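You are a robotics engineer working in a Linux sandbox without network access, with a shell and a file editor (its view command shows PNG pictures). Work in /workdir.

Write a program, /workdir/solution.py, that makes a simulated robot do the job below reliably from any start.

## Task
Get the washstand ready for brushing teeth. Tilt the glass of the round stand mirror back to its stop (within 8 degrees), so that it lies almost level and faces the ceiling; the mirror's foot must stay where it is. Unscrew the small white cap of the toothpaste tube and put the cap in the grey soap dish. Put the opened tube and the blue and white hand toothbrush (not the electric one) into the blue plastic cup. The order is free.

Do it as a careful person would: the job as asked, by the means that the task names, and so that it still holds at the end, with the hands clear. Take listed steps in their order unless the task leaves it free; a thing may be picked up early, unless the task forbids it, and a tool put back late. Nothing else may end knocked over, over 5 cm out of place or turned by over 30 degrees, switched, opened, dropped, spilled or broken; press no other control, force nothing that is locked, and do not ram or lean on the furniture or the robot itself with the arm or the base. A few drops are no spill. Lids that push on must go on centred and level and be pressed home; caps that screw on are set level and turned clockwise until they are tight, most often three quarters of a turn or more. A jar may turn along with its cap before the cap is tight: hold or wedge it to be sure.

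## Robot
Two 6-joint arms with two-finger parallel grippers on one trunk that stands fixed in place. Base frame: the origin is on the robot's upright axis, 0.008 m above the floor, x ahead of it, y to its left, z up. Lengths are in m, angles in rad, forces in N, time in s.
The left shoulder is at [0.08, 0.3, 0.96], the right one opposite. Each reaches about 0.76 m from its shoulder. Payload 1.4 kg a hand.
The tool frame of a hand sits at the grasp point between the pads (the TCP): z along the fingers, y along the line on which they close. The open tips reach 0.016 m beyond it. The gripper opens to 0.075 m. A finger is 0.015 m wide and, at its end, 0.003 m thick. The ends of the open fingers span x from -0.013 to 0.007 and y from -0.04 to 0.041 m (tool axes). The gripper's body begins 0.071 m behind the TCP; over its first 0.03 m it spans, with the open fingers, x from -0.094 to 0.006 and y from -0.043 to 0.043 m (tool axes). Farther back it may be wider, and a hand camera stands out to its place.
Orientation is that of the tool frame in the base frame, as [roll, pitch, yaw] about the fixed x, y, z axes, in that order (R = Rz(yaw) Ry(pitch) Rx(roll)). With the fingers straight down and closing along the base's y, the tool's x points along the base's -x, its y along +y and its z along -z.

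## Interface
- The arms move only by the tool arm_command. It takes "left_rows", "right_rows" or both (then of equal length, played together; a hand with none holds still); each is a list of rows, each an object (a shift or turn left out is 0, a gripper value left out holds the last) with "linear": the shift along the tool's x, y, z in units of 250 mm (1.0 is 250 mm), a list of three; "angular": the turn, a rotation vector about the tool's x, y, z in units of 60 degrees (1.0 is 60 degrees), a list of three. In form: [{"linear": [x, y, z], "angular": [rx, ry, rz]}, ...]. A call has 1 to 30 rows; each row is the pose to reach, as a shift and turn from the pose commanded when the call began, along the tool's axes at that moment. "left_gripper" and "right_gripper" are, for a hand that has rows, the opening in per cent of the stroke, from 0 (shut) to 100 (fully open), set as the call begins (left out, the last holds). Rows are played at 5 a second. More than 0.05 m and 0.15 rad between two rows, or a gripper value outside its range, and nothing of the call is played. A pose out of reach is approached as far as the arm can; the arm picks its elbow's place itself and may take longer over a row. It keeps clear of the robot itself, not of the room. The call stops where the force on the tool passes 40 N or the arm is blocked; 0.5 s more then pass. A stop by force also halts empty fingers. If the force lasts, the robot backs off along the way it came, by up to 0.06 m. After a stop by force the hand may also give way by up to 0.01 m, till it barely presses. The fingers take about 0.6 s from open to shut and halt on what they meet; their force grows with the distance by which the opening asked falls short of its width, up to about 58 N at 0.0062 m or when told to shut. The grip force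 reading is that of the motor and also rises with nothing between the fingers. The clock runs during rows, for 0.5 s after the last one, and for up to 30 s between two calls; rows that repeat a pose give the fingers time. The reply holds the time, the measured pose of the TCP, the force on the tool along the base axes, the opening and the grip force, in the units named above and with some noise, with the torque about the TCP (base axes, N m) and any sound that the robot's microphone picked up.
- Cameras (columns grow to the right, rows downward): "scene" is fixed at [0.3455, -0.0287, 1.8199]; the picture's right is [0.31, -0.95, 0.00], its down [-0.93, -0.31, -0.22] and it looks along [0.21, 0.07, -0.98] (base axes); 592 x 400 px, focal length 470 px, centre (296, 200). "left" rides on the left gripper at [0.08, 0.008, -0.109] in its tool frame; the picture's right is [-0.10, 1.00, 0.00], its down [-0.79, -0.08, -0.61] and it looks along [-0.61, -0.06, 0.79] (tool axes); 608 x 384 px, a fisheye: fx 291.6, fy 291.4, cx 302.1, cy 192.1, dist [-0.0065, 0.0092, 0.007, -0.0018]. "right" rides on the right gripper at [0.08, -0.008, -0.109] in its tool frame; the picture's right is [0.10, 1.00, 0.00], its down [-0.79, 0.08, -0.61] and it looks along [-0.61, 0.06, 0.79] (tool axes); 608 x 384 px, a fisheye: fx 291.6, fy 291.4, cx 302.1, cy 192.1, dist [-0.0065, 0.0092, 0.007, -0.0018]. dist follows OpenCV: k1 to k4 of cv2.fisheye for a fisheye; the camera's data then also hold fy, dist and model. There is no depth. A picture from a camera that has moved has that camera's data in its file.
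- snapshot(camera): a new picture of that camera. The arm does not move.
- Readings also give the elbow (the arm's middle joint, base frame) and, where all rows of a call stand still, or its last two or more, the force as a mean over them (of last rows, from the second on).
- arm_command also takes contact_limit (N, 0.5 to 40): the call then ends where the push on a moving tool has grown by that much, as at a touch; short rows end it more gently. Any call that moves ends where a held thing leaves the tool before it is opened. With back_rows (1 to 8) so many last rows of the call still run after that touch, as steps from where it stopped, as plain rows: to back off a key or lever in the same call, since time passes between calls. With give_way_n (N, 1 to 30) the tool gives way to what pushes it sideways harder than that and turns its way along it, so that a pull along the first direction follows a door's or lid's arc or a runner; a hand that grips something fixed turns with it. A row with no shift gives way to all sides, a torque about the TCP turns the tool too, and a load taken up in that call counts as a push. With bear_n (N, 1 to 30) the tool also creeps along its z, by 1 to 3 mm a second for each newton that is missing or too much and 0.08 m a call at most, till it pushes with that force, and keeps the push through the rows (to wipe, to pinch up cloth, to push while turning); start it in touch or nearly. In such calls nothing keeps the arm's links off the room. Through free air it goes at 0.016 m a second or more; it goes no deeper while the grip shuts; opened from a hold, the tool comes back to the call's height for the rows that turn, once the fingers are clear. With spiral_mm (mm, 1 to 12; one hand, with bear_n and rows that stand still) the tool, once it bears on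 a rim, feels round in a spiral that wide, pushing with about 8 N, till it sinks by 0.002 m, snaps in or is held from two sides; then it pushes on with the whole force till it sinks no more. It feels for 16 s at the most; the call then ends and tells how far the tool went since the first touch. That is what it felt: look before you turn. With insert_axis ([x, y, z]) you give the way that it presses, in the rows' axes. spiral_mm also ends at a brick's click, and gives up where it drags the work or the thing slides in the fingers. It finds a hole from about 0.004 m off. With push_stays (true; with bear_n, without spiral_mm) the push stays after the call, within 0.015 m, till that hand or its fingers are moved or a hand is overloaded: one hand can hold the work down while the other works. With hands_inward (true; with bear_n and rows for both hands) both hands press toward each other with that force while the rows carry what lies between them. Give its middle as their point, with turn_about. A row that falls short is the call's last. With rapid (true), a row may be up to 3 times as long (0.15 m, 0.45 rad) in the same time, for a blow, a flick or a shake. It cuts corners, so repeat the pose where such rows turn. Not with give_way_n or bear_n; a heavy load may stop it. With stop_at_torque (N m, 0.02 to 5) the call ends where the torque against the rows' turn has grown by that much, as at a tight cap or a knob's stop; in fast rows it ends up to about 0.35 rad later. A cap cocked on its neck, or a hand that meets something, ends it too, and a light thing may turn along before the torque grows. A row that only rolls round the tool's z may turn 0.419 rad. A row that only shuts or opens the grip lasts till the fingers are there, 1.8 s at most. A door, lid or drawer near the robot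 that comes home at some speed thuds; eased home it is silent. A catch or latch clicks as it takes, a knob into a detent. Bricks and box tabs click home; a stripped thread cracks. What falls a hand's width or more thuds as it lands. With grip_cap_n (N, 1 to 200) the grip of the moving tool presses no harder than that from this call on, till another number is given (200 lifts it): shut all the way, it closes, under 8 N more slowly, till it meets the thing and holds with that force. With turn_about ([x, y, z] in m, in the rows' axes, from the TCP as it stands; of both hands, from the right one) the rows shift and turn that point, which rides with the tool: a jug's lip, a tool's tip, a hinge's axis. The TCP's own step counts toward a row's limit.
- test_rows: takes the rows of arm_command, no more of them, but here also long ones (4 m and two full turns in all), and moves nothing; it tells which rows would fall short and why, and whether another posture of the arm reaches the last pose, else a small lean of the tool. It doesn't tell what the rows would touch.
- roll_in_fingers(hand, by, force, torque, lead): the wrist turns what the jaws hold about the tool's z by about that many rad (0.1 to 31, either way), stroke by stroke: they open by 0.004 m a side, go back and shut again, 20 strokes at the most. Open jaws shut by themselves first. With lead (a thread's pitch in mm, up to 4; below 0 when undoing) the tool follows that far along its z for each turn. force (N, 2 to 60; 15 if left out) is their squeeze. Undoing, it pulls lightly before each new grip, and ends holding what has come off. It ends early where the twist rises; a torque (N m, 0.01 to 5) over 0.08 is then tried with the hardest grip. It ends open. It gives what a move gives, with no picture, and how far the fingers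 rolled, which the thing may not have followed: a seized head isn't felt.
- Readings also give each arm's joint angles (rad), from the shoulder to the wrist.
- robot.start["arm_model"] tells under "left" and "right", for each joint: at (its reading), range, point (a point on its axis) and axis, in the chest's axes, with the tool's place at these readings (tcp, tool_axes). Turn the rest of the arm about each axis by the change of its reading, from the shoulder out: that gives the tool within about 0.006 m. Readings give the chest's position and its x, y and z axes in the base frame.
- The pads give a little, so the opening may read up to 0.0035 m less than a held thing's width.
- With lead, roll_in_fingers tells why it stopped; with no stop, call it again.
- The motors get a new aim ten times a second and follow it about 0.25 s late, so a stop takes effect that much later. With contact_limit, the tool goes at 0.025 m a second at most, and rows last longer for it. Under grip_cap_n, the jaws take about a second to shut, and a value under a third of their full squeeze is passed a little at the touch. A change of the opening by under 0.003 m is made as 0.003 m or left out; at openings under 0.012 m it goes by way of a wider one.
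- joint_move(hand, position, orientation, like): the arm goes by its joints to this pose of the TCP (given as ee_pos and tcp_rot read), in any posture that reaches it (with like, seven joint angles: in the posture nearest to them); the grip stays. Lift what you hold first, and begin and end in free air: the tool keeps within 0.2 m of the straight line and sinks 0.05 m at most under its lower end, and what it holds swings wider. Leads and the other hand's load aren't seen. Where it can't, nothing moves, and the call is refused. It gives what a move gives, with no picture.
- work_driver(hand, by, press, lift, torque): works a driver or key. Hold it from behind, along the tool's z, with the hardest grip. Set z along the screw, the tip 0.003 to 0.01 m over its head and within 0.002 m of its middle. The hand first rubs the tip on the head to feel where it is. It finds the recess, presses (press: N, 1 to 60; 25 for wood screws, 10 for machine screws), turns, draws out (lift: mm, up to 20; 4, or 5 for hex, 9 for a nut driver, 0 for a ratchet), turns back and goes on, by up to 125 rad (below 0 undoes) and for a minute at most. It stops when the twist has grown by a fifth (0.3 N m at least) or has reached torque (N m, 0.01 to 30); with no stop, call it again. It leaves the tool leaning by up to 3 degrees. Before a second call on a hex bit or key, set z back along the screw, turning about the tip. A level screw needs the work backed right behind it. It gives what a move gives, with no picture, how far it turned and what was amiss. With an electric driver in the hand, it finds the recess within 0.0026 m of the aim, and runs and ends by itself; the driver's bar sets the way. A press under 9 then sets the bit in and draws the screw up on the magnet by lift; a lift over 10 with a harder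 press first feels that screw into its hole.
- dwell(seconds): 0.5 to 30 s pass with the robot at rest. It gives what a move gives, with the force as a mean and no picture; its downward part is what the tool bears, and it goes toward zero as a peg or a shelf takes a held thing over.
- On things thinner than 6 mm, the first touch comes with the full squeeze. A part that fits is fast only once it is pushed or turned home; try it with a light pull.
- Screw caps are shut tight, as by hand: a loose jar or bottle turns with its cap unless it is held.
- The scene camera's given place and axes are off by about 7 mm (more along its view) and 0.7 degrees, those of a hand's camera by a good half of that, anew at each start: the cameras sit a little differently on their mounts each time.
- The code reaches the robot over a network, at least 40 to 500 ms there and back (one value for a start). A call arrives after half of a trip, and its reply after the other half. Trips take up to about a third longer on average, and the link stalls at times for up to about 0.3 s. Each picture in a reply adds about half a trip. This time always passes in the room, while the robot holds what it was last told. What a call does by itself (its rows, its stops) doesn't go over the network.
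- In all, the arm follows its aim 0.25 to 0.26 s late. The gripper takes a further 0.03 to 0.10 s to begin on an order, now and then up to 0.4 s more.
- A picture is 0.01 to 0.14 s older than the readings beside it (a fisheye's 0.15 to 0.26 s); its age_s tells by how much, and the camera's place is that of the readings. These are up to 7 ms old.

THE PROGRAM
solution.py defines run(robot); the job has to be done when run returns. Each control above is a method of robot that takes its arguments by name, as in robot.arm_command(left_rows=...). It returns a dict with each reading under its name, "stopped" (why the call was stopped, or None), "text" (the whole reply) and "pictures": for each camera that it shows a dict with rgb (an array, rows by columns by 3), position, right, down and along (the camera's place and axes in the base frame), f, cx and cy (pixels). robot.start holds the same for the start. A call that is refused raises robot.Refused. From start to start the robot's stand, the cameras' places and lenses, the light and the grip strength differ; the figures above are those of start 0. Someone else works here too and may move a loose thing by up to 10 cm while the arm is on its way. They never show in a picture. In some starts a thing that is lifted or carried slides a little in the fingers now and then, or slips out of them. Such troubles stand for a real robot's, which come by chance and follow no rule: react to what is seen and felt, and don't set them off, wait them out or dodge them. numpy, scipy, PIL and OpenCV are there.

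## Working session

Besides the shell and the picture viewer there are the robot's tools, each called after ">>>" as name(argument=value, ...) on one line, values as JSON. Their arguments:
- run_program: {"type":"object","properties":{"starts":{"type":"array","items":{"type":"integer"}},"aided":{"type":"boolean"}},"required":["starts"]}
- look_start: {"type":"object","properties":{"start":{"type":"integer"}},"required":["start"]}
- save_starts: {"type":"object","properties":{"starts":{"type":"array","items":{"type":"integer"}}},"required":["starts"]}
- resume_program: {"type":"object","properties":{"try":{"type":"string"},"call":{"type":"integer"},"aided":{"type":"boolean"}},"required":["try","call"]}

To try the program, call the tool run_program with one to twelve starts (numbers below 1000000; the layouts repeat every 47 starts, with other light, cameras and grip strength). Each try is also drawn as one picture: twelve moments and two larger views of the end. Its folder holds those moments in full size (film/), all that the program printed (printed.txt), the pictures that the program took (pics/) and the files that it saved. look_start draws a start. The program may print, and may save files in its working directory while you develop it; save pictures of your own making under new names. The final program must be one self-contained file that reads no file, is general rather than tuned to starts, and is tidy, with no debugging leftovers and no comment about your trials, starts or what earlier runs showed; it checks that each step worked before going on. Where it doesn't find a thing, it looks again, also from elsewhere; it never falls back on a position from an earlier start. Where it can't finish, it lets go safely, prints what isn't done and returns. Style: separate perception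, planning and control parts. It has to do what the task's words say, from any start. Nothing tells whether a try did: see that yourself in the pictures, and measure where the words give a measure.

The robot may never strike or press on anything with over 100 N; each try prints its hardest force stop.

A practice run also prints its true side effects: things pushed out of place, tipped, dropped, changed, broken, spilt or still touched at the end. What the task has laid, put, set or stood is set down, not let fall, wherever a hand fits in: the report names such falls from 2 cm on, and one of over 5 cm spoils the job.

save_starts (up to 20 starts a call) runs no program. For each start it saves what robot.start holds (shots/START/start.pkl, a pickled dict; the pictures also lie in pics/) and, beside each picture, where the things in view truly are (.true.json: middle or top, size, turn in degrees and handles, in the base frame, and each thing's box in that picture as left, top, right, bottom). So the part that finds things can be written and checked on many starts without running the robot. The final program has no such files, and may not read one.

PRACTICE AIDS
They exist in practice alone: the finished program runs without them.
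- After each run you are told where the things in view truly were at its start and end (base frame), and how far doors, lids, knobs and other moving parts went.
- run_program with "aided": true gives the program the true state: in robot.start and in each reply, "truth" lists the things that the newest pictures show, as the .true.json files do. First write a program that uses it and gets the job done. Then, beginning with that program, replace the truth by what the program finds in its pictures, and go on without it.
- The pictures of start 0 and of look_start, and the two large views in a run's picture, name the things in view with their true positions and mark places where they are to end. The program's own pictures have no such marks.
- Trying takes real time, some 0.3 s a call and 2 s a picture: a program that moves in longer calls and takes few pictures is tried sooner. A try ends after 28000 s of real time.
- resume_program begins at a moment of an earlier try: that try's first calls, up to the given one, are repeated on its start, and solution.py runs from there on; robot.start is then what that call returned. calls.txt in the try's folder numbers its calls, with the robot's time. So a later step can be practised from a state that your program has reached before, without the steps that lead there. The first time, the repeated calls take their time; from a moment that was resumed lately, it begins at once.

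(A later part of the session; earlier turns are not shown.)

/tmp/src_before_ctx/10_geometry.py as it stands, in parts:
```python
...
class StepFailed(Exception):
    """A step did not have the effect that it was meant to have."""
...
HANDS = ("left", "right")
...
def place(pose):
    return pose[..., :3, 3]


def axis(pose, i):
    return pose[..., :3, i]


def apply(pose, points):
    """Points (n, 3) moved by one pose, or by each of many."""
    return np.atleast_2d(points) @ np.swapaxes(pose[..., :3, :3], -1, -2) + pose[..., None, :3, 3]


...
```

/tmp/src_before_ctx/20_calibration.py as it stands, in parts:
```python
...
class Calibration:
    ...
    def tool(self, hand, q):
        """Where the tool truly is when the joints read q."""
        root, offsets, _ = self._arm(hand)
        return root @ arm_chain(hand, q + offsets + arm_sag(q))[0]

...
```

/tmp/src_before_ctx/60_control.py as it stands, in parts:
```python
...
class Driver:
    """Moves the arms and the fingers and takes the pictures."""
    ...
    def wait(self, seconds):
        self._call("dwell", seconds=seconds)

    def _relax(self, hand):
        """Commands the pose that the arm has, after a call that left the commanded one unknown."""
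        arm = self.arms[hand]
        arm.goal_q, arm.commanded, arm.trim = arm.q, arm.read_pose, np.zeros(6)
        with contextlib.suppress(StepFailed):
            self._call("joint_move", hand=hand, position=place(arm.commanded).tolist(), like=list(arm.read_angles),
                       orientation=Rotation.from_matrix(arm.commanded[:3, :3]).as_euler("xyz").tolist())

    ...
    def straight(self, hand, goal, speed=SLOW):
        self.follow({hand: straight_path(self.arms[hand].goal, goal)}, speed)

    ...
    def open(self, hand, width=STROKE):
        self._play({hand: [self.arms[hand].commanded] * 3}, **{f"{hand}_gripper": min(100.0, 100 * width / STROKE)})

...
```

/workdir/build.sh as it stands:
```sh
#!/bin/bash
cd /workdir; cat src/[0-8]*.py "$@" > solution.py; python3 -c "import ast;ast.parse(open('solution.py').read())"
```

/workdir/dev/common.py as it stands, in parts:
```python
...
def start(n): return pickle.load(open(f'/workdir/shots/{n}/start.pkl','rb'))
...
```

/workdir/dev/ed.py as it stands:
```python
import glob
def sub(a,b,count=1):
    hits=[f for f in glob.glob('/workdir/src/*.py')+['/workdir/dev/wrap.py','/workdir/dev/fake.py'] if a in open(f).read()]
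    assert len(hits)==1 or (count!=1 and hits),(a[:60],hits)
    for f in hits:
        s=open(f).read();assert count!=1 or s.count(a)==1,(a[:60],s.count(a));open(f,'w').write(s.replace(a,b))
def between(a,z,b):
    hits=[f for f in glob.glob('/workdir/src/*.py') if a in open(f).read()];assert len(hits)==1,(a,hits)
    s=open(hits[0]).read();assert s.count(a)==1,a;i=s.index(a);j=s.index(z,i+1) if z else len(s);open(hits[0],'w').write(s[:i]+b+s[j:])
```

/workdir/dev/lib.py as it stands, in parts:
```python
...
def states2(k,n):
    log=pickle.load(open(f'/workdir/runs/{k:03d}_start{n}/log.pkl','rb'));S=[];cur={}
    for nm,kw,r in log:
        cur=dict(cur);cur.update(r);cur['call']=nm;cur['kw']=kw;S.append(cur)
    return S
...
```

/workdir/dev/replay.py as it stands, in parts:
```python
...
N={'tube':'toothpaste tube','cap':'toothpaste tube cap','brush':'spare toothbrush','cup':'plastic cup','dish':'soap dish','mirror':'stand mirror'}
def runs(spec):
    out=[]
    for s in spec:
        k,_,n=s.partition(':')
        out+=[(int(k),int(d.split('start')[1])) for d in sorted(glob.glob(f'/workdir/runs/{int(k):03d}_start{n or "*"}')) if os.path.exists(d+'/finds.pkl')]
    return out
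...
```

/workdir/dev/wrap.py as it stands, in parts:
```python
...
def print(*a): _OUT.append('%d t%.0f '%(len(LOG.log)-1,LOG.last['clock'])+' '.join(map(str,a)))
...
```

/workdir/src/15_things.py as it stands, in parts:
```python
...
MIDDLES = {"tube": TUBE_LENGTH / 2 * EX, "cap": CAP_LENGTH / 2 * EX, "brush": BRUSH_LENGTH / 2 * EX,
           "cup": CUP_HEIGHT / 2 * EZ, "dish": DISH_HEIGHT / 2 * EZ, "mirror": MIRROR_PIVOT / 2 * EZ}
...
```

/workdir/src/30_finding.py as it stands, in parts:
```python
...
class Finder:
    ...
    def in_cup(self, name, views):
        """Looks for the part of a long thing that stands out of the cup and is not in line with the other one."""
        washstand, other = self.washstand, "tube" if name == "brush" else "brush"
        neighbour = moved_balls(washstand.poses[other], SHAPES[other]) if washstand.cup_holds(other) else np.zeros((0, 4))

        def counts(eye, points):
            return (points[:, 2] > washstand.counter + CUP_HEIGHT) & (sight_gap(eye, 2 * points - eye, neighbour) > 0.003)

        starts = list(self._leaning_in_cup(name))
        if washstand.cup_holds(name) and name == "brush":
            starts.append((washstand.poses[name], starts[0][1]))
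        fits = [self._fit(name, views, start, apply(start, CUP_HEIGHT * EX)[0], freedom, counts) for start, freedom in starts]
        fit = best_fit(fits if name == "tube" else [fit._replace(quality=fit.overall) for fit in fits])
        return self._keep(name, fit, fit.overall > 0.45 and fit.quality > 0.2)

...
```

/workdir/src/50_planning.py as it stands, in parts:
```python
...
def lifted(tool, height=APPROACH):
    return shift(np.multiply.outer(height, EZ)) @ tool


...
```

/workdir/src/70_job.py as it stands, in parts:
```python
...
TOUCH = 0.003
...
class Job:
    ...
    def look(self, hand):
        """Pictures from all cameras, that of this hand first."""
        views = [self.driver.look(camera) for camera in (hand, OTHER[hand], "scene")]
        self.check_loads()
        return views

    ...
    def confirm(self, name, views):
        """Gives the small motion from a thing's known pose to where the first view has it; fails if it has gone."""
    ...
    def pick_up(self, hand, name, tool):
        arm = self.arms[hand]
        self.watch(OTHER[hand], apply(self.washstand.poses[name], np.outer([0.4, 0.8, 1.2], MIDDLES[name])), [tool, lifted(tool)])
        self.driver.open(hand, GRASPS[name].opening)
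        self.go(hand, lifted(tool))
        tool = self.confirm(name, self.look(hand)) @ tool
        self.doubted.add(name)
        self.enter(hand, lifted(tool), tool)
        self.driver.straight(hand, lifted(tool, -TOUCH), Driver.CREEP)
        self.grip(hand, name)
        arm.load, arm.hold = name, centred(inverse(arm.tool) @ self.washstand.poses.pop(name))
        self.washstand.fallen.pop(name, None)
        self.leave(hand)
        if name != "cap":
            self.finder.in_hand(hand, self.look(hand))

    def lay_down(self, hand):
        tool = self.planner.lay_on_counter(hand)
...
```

>>> run_program(starts=[26,27,28,29,30,31,32,33], aided=true)

```text
start 26: the program ran to its end; ended at 554 s after 269 calls; force stops 0; side effects: none; picture: runs/013_start26/film.png
truly, at the start (base frame, m): tilting mirror glass middle [0.599, 0.259, 0.905], turned to 0.0 degrees (shut 0.0, open 80.0); spare toothbrush middle [0.524, -0.078, 0.795], turned -86.0 degrees; plastic cup middle [0.677, -0.246, 0.837], turned -176.0 degrees; toothpaste tube middle [0.599, -0.008, 0.793], turned 172.0 degrees; stand mirror middle [0.599, 0.259, 0.846], turned -176.0 degrees; toothpaste tube cap middle [0.588, -0.086, 0.798], turned 172.0 degrees; soap dish middle [0.677, -0.106, 0.799], turned -176.0 degrees; right top drawer middle [0.717, -0.393, 0.639], slid to 0.0 (shut 0.0, open 0.38); nail brush middle [0.818, -0.386, 0.804], turned -156.0 degrees; sunday lid middle [0.836, -0.264, 0.813], turned to -0.0 degrees (shut 0.0, open 115.0); saturday lid middle [0.834, -0.234, 0.813], turned to -0.0 degrees (shut 0.0, open 115.0); friday lid middle [0.832, -0.205, 0.813], turned to -0.0 degrees (shut 0.0, open 115.0)
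truly, at the end (base frame, m): tilting mirror glass middle [0.599, 0.258, 0.905], turned to 80.0 degrees (shut 0.0, open 80.0); spare toothbrush middle [0.685, -0.224, 0.878], turned 34.0 degrees; plastic cup middle [0.677, -0.246, 0.837], turned -176.0 degrees; toothpaste tube middle [0.692, -0.248, 0.864], turned -98.0 degrees; stand mirror middle [0.599, 0.258, 0.846], turned -174.0 degrees
truly, parts that move: tilting mirror glass turns from 0 (shut) to 80 (open) degrees: 0 at the start, 0 to 80 on the way, 80 at the end; right top drawer slides from 0 (shut) to 380 (open) mm: 0 at the start, 0 to 0 on the way, 0 at the end; sunday lid turns from 0 (shut) to 115 (open) degrees: -0 at the start, -0 to -0 on the way, -0 at the end; saturday lid turns from 0 (shut) to 115 (open) degrees: -0 at the start, -0 to -0 on the way, -0 at the end; friday lid turns from 0 (shut) to 115 (open) degrees: -0 at the start, -0 to -0 on the way, -0 at the end; monday lid turns from 0 (shut) to 115 (open) degrees: -0 at the start, -0 to -0 on the way, -0 at the end; tuesday lid turns from 0 (shut) to 115 (open) degrees: -0 at the start, -0 to -0 on the way, -0 at the end; thursday lid turns from 0 (shut) to 115 (open) degrees: -0 at the start, -0 to -0 on the way, -0 at the end
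0 setbacks; 269 t554 The washstand is ready.

start 27: the program ran to its end; ended at 558 s after 254 calls; force stops 0; side effects: none; picture: runs/013_start27/film.png
truly, at the start (base frame, m): tilting mirror glass middle [0.548, 0.344, 0.892], turned to 0.0 degrees (shut 0.0, open 80.0); spare toothbrush middle [0.485, 0.005, 0.782], turned -84.0 degrees; plastic cup middle [0.643, -0.158, 0.824], turned -174.0 degrees; toothpaste tube middle [0.557, 0.077, 0.78], turned 174.0 degrees; toothpaste tube cap middle [0.548, -0.001, 0.785], turned 174.0 degrees; soap dish middle [0.638, -0.018, 0.786], turned -174.0 degrees; right top drawer middle [0.687, -0.304, 0.626], slid to 0.0 (shut 0.0, open 0.38); stand mirror middle [0.548, 0.344, 0.833], turned -174.0 degrees; nail brush middle [0.789, -0.293, 0.791], turned -154.0 degrees; left top drawer middle [0.574, 0.729, 0.626], slid to 0.0 (shut 0.0, open 0.38); sunday lid middle [0.803, -0.171, 0.8], turned to -0.0 degrees (shut 0.0, open 115.0); saturday lid middle [0.799, -0.141, 0.8], turned to -0.0 degrees (shut 0.0, open 115.0); friday lid middle [0.796, -0.111, 0.8], turned to -0.0 degrees (shut 0.0, open 115.0)
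truly, at the end (base frame, m): tilting mirror glass middle [0.548, 0.344, 0.892], turned to 79.2 degrees (shut 0.0, open 80.0); spare toothbrush middle [0.636, -0.182, 0.872], turned -104.0 degrees; plastic cup middle [0.643, -0.158, 0.824], turned -174.0 degrees; toothpaste tube middle [0.623, -0.147, 0.856], turned -120.0 degrees; stand mirror middle [0.548, 0.344, 0.833], turned -174.0 degrees
truly, parts that move: tilting mirror glass turns from 0 (shut) to 80 (open) degrees: 0 at the start, 0 to 79.2 on the way, 79.2 at the end; right top drawer slides from 0 (shut) to 380 (open) mm: 0 at the start, 0 to 0 on the way, 0 at the end; left top drawer slides from 0 (shut) to 380 (open) mm: 0 at the start, 0 to 0 on the way, 0 at the end; sunday lid turns from 0 (shut) to 115 (open) degrees: -0 at the start, -0 to -0 on the way, -0 at the end; saturday lid turns from 0 (shut) to 115 (open) degrees: -0 at the start, -0 to -0 on the way, -0 at the end; friday lid turns from 0 (shut) to 115 (open) degrees: -0 at the start, -0 to -0 on the way, -0 at the end; monday lid turns from 0 (shut) to 115 (open) degrees: -0 at the start, -0 to -0 on the way, -0 at the end; tuesday lid turns from 0 (shut) to 115 (open) degrees: -0 at the start, -0 to -0 on the way, -0 at the end
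0 setbacks; 254 t558 The washstand is ready.

start 28: the program ran to its end; ended at 570 s after 271 calls; force stops 0; side effects: none; picture: runs/013_start28/film.png
truly, at the start (base frame, m): tilting mirror glass middle [0.615, 0.311, 0.905], turned to 0.0 degrees (shut 0.0, open 80.0); spare toothbrush middle [0.549, -0.028, 0.796], turned -84.0 degrees; plastic cup middle [0.707, -0.192, 0.837], turned -174.0 degrees; toothpaste tube middle [0.622, 0.043, 0.793], turned 173.0 degrees; stand mirror middle [0.615, 0.311, 0.847], turned -174.0 degrees; toothpaste tube cap middle [0.613, -0.034, 0.798], turned 173.0 degrees; soap dish middle [0.702, -0.052, 0.799], turned -174.0 degrees; right top drawer middle [0.75, -0.338, 0.639], slid to 0.0 (shut 0.0, open 0.38)
truly, at the end (base frame, m): tilting mirror glass middle [0.615, 0.311, 0.905], turned to 80.0 degrees (shut 0.0, open 80.0); spare toothbrush middle [0.686, -0.179, 0.878], turned -178.0 degrees; plastic cup middle [0.705, -0.192, 0.837], turned -175.0 degrees; toothpaste tube middle [0.695, -0.202, 0.864], turned -46.0 degrees; stand mirror middle [0.615, 0.311, 0.847], turned -174.0 degrees
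truly, parts that move: tilting mirror glass turns from 0 (shut) to 80 (open) degrees: 0 at the start, 0 to 80 on the way, 80 at the end; right top drawer slides from 0 (shut) to 380 (open) mm: 0 at the start, 0 to 0 on the way, 0 at the end; monday lid turns from 0 (shut) to 115 (open) degrees: -0 at the start, -0 to -0 on the way, -0 at the end; tuesday lid turns from 0 (shut) to 115 (open) degrees: -0 at the start, -0 to -0 on the way, -0 at the end; wednesday lid turns from 0 (shut) to 115 (open) degrees: -0 at the start, -0 to -0 on the way, -0 at the end; thursday lid turns from 0 (shut) to 115 (open) degrees: -0 at the start, -0 to -0 on the way, -0 at the end; sunday lid turns from 0 (shut) to 115 (open) degrees: -0 at the start, -0 to -0 on the way, -0 at the end; saturday lid turns from 0 (shut) to 115 (open) degrees: -0 at the start, -0 to -0 on the way, -0 at the end
1 setbacks; 271 t570 The washstand is ready.

start 29: the program ran to its end; ended at 670 s after 274 calls; force stops 0; side effects: none; picture: runs/013_start29/film.png
truly, at the start (base frame, m): tilting mirror glass middle [0.655, 0.138, 0.905], turned to 0.0 degrees (shut 0.0, open 80.0); spare toothbrush middle [0.52, -0.179, 0.795], turned -96.0 degrees; plastic cup middle [0.639, -0.373, 0.837], turned 174.0 degrees; toothpaste tube middle [0.606, -0.125, 0.792], turned 161.0 degrees; toothpaste tube cap middle [0.581, -0.199, 0.797], turned 161.0 degrees; soap dish middle [0.664, -0.235, 0.799], turned 174.0 degrees; stand mirror middle [0.655, 0.138, 0.846], turned 174.0 degrees; thursday lid middle [0.802, -0.331, 0.812], turned to -0.0 degrees (shut 0.0, open 115.0); friday lid middle [0.799, -0.361, 0.812], turned to -0.0 degrees (shut 0.0, open 115.0); wednesday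 lid middle [0.805, -0.301, 0.812], turned to -0.0 degrees (shut 0.0, open 115.0); saturday lid middle [0.795, -0.39, 0.812], turned to -0.0 degrees (shut 0.0, open 115.0); tuesday lid middle [0.808, -0.271, 0.812], turned to -0.0 degrees (shut 0.0, open 115.0); weekly pill box middle [0.805, -0.331, 0.799], turned 174.0 degrees; right top drawer middle [0.651, -0.525, 0.639], slid to 0.0 (shut 0.0, open 0.38); sunday lid middle [0.792, -0.42, 0.812], turned to -0.0 degrees (shut 0.0, open 115.0); monday lid middle [0.812, -0.241, 0.812], turned to -0.0 degrees (shut 0.0, open 115.0)
truly, at the end (base frame, m): tilting mirror glass middle [0.654, 0.138, 0.905], turned to 80.0 degrees (shut 0.0, open 80.0); spare toothbrush middle [0.623, -0.352, 0.876], turned 150.0 degrees; plastic cup middle [0.639, -0.373, 0.837], turned 173.0 degrees; toothpaste tube middle [0.625, -0.378, 0.863], turned -68.0 degrees; toothpaste tube cap middle [0.629, -0.229, 0.804], turned 76.0 degrees
truly, parts that move: tilting mirror glass turns from 0 (shut) to 80 (open) degrees: 0 at the start, 0 to 80 on the way, 80 at the end; thursday lid turns from 0 (shut) to 115 (open) degrees: -0 at the start, -0 to -0 on the way, -0 at the end; friday lid turns from 0 (shut) to 115 (open) degrees: -0 at the start, -0 to -0 on the way, -0 at the end; wednesday lid turns from 0 (shut) to 115 (open) degrees: -0 at the start, -0 to -0 on the way, -0 at the end; saturday lid turns from 0 (shut) to 115 (open) degrees: -0 at the start, -0 to -0 on the way, -0 at the end; tuesday lid turns from 0 (shut) to 115 (open) degrees: -0 at the start, -0 to -0 on the way, -0 at the end; right top drawer slides from 0 (shut) to 380 (open) mm: 0 at the start, 0 to 0 on the way, 0 at the end; sunday lid turns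 from 0 (shut) to 115 (open) degrees: -0 at the start, -0 to -0 on the way, -0 at the end
0 setbacks; 274 t669 The washstand is ready.

start 30: the program ran to its end; ended at 611 s after 261 calls; force stops 0; side effects: none; picture: runs/013_start30/film.png
truly, at the start (base frame, m): tilting mirror glass middle [0.533, 0.337, 0.896], turned to 0.0 degrees (shut 0.0, open 80.0); spare toothbrush middle [0.461, 0.0, 0.786], turned -85.0 degrees; plastic cup middle [0.615, -0.168, 0.828], turned -175.0 degrees; toothpaste tube middle [0.535, 0.07, 0.783], turned 172.0 degrees; toothpaste tube cap middle [0.524, -0.008, 0.788], turned 172.0 degrees; soap dish middle [0.613, -0.028, 0.79], turned -175.0 degrees; right top drawer middle [0.655, -0.314, 0.63], slid to 0.0 (shut 0.0, open 0.38); nail brush middle [0.757, -0.307, 0.795], turned -155.0 degrees; sunday lid middle [0.774, -0.185, 0.804], turned to -0.0 degrees (shut 0.0, open 115.0); stand mirror middle [0.533, 0.337, 0.837], turned -175.0 degrees; saturday lid middle [0.771, -0.155, 0.804], turned to -0.0 degrees (shut 0.0, open 115.0); friday lid middle [0.769, -0.125, 0.804], turned to -0.0 degrees (shut 0.0, open 115.0); thursday lid middle [0.766, -0.095, 0.804], turned to -0.0 degrees (shut 0.0, open 115.0); left top drawer middle [0.57, 0.721, 0.63], slid to 0.0 (shut 0.0, open 0.38); weekly pill box middle [0.769, -0.095, 0.79], turned -175.0 degrees; wednesday lid middle [0.764, -0.065, 0.804], turned to -0.0 degrees (shut 0.0, open 115.0)
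truly, at the end (base frame, m): tilting mirror glass middle [0.533, 0.337, 0.896], turned to 80.0 degrees (shut 0.0, open 80.0); spare toothbrush middle [0.613, -0.193, 0.876], turned -89.0 degrees; plastic cup middle [0.614, -0.168, 0.828], turned -176.0 degrees; toothpaste tube middle [0.601, -0.149, 0.86], turned 36.0 degrees; stand mirror middle [0.533, 0.337, 0.837], turned -175.0 degrees
truly, parts that move: tilting mirror glass turns from 0 (shut) to 80 (open) degrees: 0 at the start, 0 to 80 on the way, 80 at the end; right top drawer slides from 0 (shut) to 380 (open) mm: 0 at the start, 0 to 0 on the way, 0 at the end; sunday lid turns from 0 (shut) to 115 (open) degrees: -0 at the start, -0 to -0 on the way, -0 at the end; saturday lid turns from 0 (shut) to 115 (open) degrees: -0 at the start, -0 to -0 on the way, -0 at the end; friday lid turns from 0 (shut) to 115 (open) degrees: -0 at the start, -0 to -0 on the way, -0 at the end; thursday lid turns from 0 (shut) to 115 (open) degrees: -0 at the start, -0 to -0 on the way, -0 at the end; left top drawer slides from 0 (shut) to 380 (open) mm: 0 at the start, 0 to 0 on the way, 0 at the end; wednesday lid turns from 0 (shut) to 115 (open) degrees: -0 at the start, -0 to -0 on the way, -0 at the end
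0 setbacks; 261 t611 The washstand is ready.

start 31: the program ran to its end; ended at 606 s after 311 calls; force stops 0; side effects: none; picture: runs/013_start31/film.png
truly, at the start (base frame, m): tilting mirror glass middle [0.643, 0.187, 0.901], turned to 0.0 degrees (shut 0.0, open 80.0); spare toothbrush middle [0.518, -0.135, 0.792], turned -94.0 degrees; plastic cup middle [0.643, -0.325, 0.833], turned 176.0 degrees; toothpaste tube middle [0.602, -0.078, 0.789], turned 163.0 degrees; toothpaste tube cap middle [0.579, -0.152, 0.794], turned 163.0 degrees; stand mirror middle [0.643, 0.187, 0.843], turned 176.0 degrees; soap dish middle [0.664, -0.186, 0.795], turned 176.0 degrees; right top drawer middle [0.66, -0.476, 0.635], slid to 0.0 (shut 0.0, open 0.38); saturday lid middle [0.8, -0.337, 0.809], turned to -0.0 degrees (shut 0.0, open 115.0); friday lid middle [0.802, -0.307, 0.809], turned to -0.0 degrees (shut 0.0, open 115.0); sunday lid middle [0.797, -0.367, 0.809], turned to -0.0 degrees (shut 0.0, open 115.0); thursday lid middle [0.804, -0.277, 0.809], turned to -0.0 degrees (shut 0.0, open 115.0); nail brush middle [0.761, -0.484, 0.8], turned -164.0 degrees; wednesday lid middle [0.807, -0.247, 0.809], turned to -0.0 degrees (shut 0.0, open 115.0); weekly pill box middle [0.807, -0.277, 0.795], turned 176.0 degrees; tuesday lid middle [0.809, -0.217, 0.809], turned to -0.0 degrees (shut 0.0, open 115.0)
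truly, at the end (base frame, m): tilting mirror glass middle [0.643, 0.187, 0.901], turned to 80.0 degrees (shut 0.0, open 80.0); spare toothbrush middle [0.642, -0.349, 0.882], turned -81.0 degrees; plastic cup middle [0.643, -0.325, 0.833], turned 176.0 degrees; toothpaste tube middle [0.628, -0.307, 0.866], turned 42.0 degrees
truly, parts that move: tilting mirror glass turns from 0 (shut) to 80 (open) degrees: 0 at the start, 0 to 80 on the way, 80 at the end; right top drawer slides from 0 (shut) to 380 (open) mm: 0 at the start, 0 to 0 on the way, 0 at the end; saturday lid turns from 0 (shut) to 115 (open) degrees: -0 at the start, -0 to -0 on the way, -0 at the end; friday lid turns from 0 (shut) to 115 (open) degrees: -0 at the start, -0 to -0 on the way, -0 at the end; sunday lid turns from 0 (shut) to 115 (open) degrees: -0 at the start, -0 to -0 on the way, -0 at the end; thursday lid turns from 0 (shut) to 115 (open) degrees: -0 at the start, -0 to -0 on the way, -0 at the end; wednesday lid turns from 0 (shut) to 115 (open) degrees: -0 at the start, -0 to -0 on the way, -0 at the end; tuesday lid turns from 0 (shut) to 115 (open) degrees: -0 at the start, -0 to -0 on the way, -0 at the end
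1 setbacks; 311 t606 The washstand is ready.

start 32: the program ran to its end; ended at 589 s after 255 calls; force stops 0; side effects: none; picture: runs/013_start32/film.png
truly, at the start (base frame, m): tilting mirror glass middle [0.632, 0.149, 0.893], turned to 0.0 degrees (shut 0.0, open 80.0); spare toothbrush middle [0.501, -0.17, 0.783], turned -95.0 degrees; plastic cup middle [0.623, -0.363, 0.825], turned 175.0 degrees; toothpaste tube middle [0.586, -0.115, 0.781], turned 162.0 degrees; toothpaste tube cap middle [0.562, -0.189, 0.786], turned 162.0 degrees; soap dish middle [0.646, -0.224, 0.787], turned 175.0 degrees; stand mirror middle [0.632, 0.149, 0.834], turned 175.0 degrees; friday lid middle [0.782, -0.348, 0.801], turned to -0.0 degrees (shut 0.0, open 115.0); thursday lid middle [0.785, -0.318, 0.801], turned to -0.0 degrees (shut 0.0, open 115.0); saturday lid middle [0.779, -0.378, 0.801], turned to -0.0 degrees (shut 0.0, open 115.0); wednesday lid middle [0.788, -0.288, 0.801], turned to -0.0 degrees (shut 0.0, open 115.0); sunday lid middle [0.777, -0.407, 0.801], turned to -0.0 degrees (shut 0.0, open 115.0); weekly pill box middle [0.788, -0.318, 0.787], turned 175.0 degrees; tuesday lid middle [0.791, -0.258, 0.801], turned to -0.0 degrees (shut 0.0, open 115.0); monday lid middle [0.794, -0.228, 0.801], turned to -0.0 degrees (shut 0.0, open 115.0); right top drawer middle [0.637, -0.514, 0.627], slid to 0.0 (shut 0.0, open 0.38)
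truly, at the end (base frame, m): tilting mirror glass middle [0.632, 0.149, 0.893], turned to 80.0 degrees (shut 0.0, open 80.0); spare toothbrush middle [0.626, -0.388, 0.873], turned -92.0 degrees; plastic cup middle [0.623, -0.363, 0.825], turned 175.0 degrees; toothpaste tube middle [0.61, -0.343, 0.858], turned -141.0 degrees
truly, parts that move: tilting mirror glass turns from 0 (shut) to 80 (open) degrees: 0 at the start, 0 to 80 on the way, 80 at the end; friday lid turns from 0 (shut) to 115 (open) degrees: -0 at the start, -0 to -0 on the way, -0 at the end; thursday lid turns from 0 (shut) to 115 (open) degrees: -0 at the start, -0 to -0 on the way, -0 at the end; saturday lid turns from 0 (shut) to 115 (open) degrees: -0 at the start, -0 to -0 on the way, -0 at the end; wednesday lid turns from 0 (shut) to 115 (open) degrees: -0 at the start, -0 to -0 on the way, -0 at the end; sunday lid turns from 0 (shut) to 115 (open) degrees: -0 at the start, -0 to -0 on the way, -0 at the end; tuesday lid turns from 0 (shut) to 115 (open) degrees: -0 at the start, -0 to -0 on the way, -0 at the end; monday lid turns from 0 (shut) to 115 (open) degrees: -0 at the start, -0 to -0 on the way, -0 at the end
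0 setbacks; 255 t589 The washstand is ready.

start 33: the program ran to its end; ended at 565 s after 270 calls; force stops 0; side effects: none; picture: runs/013_start33/film.png
truly, at the start (base frame, m): tilting mirror glass middle [0.607, 0.286, 0.896], turned to 0.0 degrees (shut 0.0, open 80.0); spare toothbrush middle [0.525, -0.049, 0.787], turned -87.0 degrees; plastic cup middle [0.675, -0.221, 0.828], turned -177.0 degrees; toothpaste tube middle [0.601, 0.019, 0.784], turned 171.0 degrees; stand mirror middle [0.607, 0.286, 0.838], turned -177.0 degrees; toothpaste tube cap middle [0.589, -0.059, 0.789], turned 171.0 degrees; soap dish middle [0.677, -0.081, 0.79], turned -177.0 degrees; right top drawer middle [0.711, -0.369, 0.63], slid to 0.0 (shut 0.0, open 0.38); nail brush middle [0.813, -0.364, 0.795], turned -157.0 degrees; sunday lid middle [0.833, -0.243, 0.804], turned to -0.0 degrees (shut 0.0, open 115.0)
truly, at the end (base frame, m): tilting mirror glass middle [0.608, 0.286, 0.896], turned to 80.0 degrees (shut 0.0, open 80.0); spare toothbrush middle [0.668, -0.246, 0.876], turned -75.0 degrees; plastic cup middle [0.674, -0.221, 0.828], turned -177.0 degrees; toothpaste tube middle [0.656, -0.207, 0.861], turned 48.0 degrees; stand mirror middle [0.608, 0.286, 0.838], turned -177.0 degrees
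truly, parts that move: tilting mirror glass turns from 0 (shut) to 80 (open) degrees: 0 at the start, 0 to 80 on the way, 80 at the end; right top drawer slides from 0 (shut) to 380 (open) mm: 0 at the start, 0 to 0 on the way, 0 at the end; sunday lid turns from 0 (shut) to 115 (open) degrees: -0 at the start, -0 to -0 on the way, -0 at the end; monday lid turns from 0 (shut) to 115 (open) degrees: -0 at the start, -0 to -0 on the way, -0 at the end; tuesday lid turns from 0 (shut) to 115 (open) degrees: -0 at the start, -0 to -0 on the way, -0 at the end; saturday lid turns from 0 (shut) to 115 (open) degrees: -0 at the start, -0 to -0 on the way, -0 at the end; wednesday lid turns from 0 (shut) to 115 (open) degrees: -0 at the start, -0 to -0 on the way, -0 at the end; friday lid turns from 0 (shut) to 115 (open) degrees: -0 at the start, -0 to -0 on the way, -0 at the end
0 setbacks; 270 t565 The washstand is ready.
```

```bash
cd /workdir && grep -E "Setback| NO |TEXT" runs/013_start*/out.txt | cut -c10-170; cat > dev/cupstat.py <<'EOF'
import sys;sys.path.insert(0,'/workdir/dev')
from replay import *
for k,n in runs(sys.argv[1:]):
    seen=set();c0=None
    for m,name,idx,poses,fallen,capped,T,th in pickle.load(open(f'/workdir/runs/{k:03d}_start{n}/finds.pkl','rb')):
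        c0=c0 or T['plastic cup']['centre']
        if m=='in_cup' and name not in seen and name in poses:
            seen.add(name);P=poses[name];cup=np.array(T['plastic cup']['centre']);t=T[N[name]]
            print(k,n,name,'foot',((place(P)-cup+[0,0,.046])*1000).round(),'axis',axis(P,0).round(2)[:2],'| true mid',((np.array(t['centre'])-cup)*1000).round()[:2],'tilt',t['tilt'],'cup moved',((cup-c0)*1000).round()[:2])
EOF
cd dev; python3 cupstat.py 13 | grep tube; grep -h "in_hand brush" ../runs/013*/out.txt | awk '{printf "%s ",$NF} END {print ""}'; grep -c cap_comes ../runs/01[23]*/out.txt | cut -d: -f2 | xargs
```

```text
start26/out.txt:261 t522   in_cup tube NO 0.36/0.42 [ 0.693 -0.247  0.863] err [ 1.  1. -1.] off [-0.  0. -0.]
start28/out.txt:207 t422 Setback: the brush has moved
start29/out.txt:267 t635   in_cup brush NO 0.42/0.42 [ 0.637 -0.344  0.88 ] err [14.  8.  4.] off [-0. -0.  0.]
start31/out.txt:230 t426 Setback: the left hand did not get hold of the brush
13 26 tube foot [12. -4.  2.] axis [ 0.1  -0.04] | true mid [15. -1.] tilt 24 cup moved [0. 0.]
13 27 tube foot [-9.  3.  2.] axis [-0.09  0.06] | true mid [-20.  11.] tilt 9 cup moved [0. 0.]
13 28 tube foot [-7. -8.  4.] axis [-0.07 -0.08] | true mid [-10. -10.] tilt 24 cup moved [-2.  0.]
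13 29 tube foot [-12.  -5.   5.] axis [-0.1  -0.05] | true mid [-14.  -5.] tilt 24 cup moved [0. 0.]
13 30 tube foot [-5.  2.  7.] axis [-0.08  0.08] | true mid [-13.  19.] tilt 9 cup moved [-1.  0.]
13 31 tube foot [-6. 10.  2.] axis [-0.05  0.1 ] | true mid [-15.  18.] tilt 9 cup moved [0. 0.]
13 32 tube foot [-7.  8.  2.] axis [-0.07  0.08] | true mid [-13.  20.] tilt 7 cup moved [0. 0.]
13 33 tube foot [-7. 10.  3.] axis [-0.08  0.08] | true mid [-18.  14.] tilt 7 cup moved [-1.  0.]
8.7 10.8 4.0 7.2 3.8 4.9 3.1 1.6 3.4 1.7 2.2 2.0 2.7 3.6 1.1 6.8 7.9 5.8 2.6 2.0 3.3 2.8 6.2 2.5 1.7 2.9 1.5 2.1 2.9 2.7 4.6 1.4 3.0 3.5 1.4 3.2 1.0 2.5 3.4 1.1 
3 3 3 3 3 3 3 3 3 3 3 3 3 3 3 3
```

View /workdir/runs/013_start31/film.png

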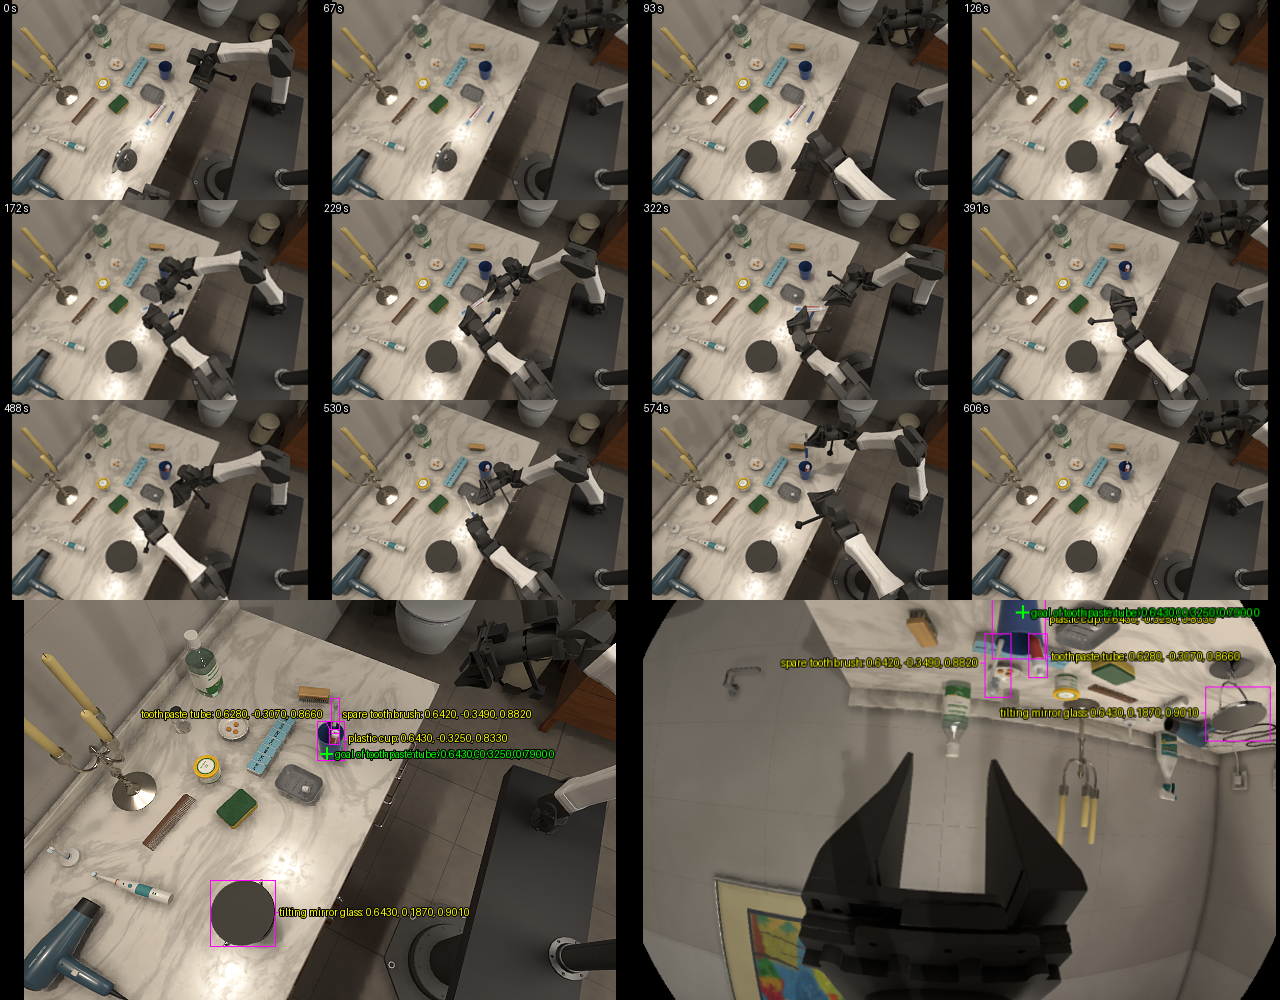

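```bash
cd /workdir && awk '$1>=205 && $1<=262' runs/013_start31/out.txt | cut -c1-150; cd dev; cat > /tmp/v.py <<'EOF'
import sys;sys.path.insert(0,'/workdir/dev')
from replay import *
for k,n in runs(['9','12','13']):
    S=states2(k,n);last=None;out=[]
    log=pickle.load(open(f'/workdir/runs/{k:03d}_start{n}/log.pkl','rb'))
    for i,(nm,kw,r) in enumerate(log):
        for t in r.get('truth',[]):
            if t['name']=='spare toothbrush':
                c=np.array(t['centre'])
                if last is not None and np.linalg.norm(c-last[0])>0.01 and not out:
                    out=[1]
                    if abs(c[2]-last[0][2])<0.005: print(k,n,i,nm,'moved',((c-last[0])*1000).round(),t['yaw']-last[1],'since',last[2],'dist',[round(min(np.linalg.norm(np.array(S[j][h+'_ee_pos'])-last[0]) for h in HANDS),3) for j in (last[2],i)])
                last=(c,t['yaw'],i)
EOF
python3 /tmp/v.py
```

```text
210 t390   on_counter cup ok 0.65/0.65 [ 0.643 -0.324  0.833] err [0. 1. 0.] off [ 1. -0.  0.]
210 t390   in_cup tube ok 0.55/0.57 [ 0.626 -0.306  0.866] err [-2.  1. -0.] off [2. 0. 0.]
210 t390   on_counter dish ok 0.57/0.57 [ 0.664 -0.187  0.795] err [ 0. -1.  0.] off [ 1. -2. -0.]
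210 t390   cap_in_dish cap ok 0.68/0.68 [ 0.641 -0.176  0.8  ] err [2. 3. 0.] off [-0. -2.  2.]
216 t407   on_counter brush ok 0.61/0.53 [ 0.517 -0.136  0.788] err [-1. -1. -4.] off [ 0. -1.  0.]
227 t421   enter left  [ 0.9 -0.7  2. ] F [3.4, -0.7, 3.9] w 0.0348 0.6
230 t426   grip left  [-4.  -0.9  3. ] F [1.9, 0.4, 5.8] w 0.0 2.1
230 t426 Setback: the left hand did not get hold of the brush
240 t459   on_counter brush ok 0.68/0.62 [ 0.592 -0.084  0.788] err [ 1.  0. -4.] off [-0.  0. -1.]
249 t488   on_counter brush ok 0.62/0.55 [ 0.592 -0.084  0.788] err [ 1. -0. -4.] off [-1. -1.  0.]
260 t501   enter left  [ 0.3 -1.   1.8] F [-3.1, 2.6, 3.3] w 0.0351 0.6
9 10 200 arm_command moved [ 62. -42.   0.] 3.0 since 199 dist [np.float64(0.164), np.float64(0.068)]
12 20 198 arm_command moved [45. 40.  0.] 4.0 since 197 dist [np.float64(0.128), np.float64(0.086)]
12 21 194 arm_command moved [-33. -53.   0.] 1.0 since 193 dist [np.float64(0.197), np.float64(0.139)]
13 28 204 arm_command moved [-9. 56.  0.] 1.0 since 203 dist [np.float64(0.151), np.float64(0.083)]
13 31 218 arm_command moved [73. 51.  0.] 9.0 since 217 dist [np.float64(0.082), np.float64(0.056)]
```

```bash
cd /workdir/dev && cat > /tmp/e3.py <<'EOF'
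import sys;sys.path.insert(0,'/workdir/dev')
from ed import *
sub('''        self.driver.straight(hand, lifted(tool, -TOUCH), Driver.CREEP)
''','''        if name != "cap":
            self.confirm(name, self.look(hand))
        self.driver.straight(hand, lifted(tool, -TOUCH), Driver.CREEP)
''')
sub('''fit.overall > 0.45 and fit.quality > 0.2)''','''fit.quality > (0.22 if name == "tube" else 0.45))''')
EOF
python3 /tmp/e3.py; cat > drop2.py <<'EOF'
_play=Driver._play
_AT=[]
def _play2(s,commands,**o):
    if not _AT:
        rng=np.random.default_rng(int(LOG.start['pictures']['scene']['rgb'].sum()))
        _AT.extend([rng.integers(8,30),rng.integers(20,45),rng.integers(40,70),10**6])
    for h,p in commands.items():
        a=s.arms[h]
        if a.load=='brush' and len(p)>3 and not o:
            if _AT[0]<len(p):
                n=_AT.pop(0)+1;_play(s,{h:p[:n]});print('DROP',h,apply(a.tool@a.hold,MIDDLES[a.load])[0])
                s.open(h,a.width+0.03);s.wait(1.0);_play(s,{h:[a.commanded]*7},**{h+'_gripper':0});s._relax(h);raise StepFailed('dropped')
            _AT[0]-=len(p)
    _play(s,commands,**o)
Driver._play=_play2
ATTEMPTS=14
EOF
cd ..; ./build.sh dev/wrap.py dev/drop2.py
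```

```text
(no output)
```

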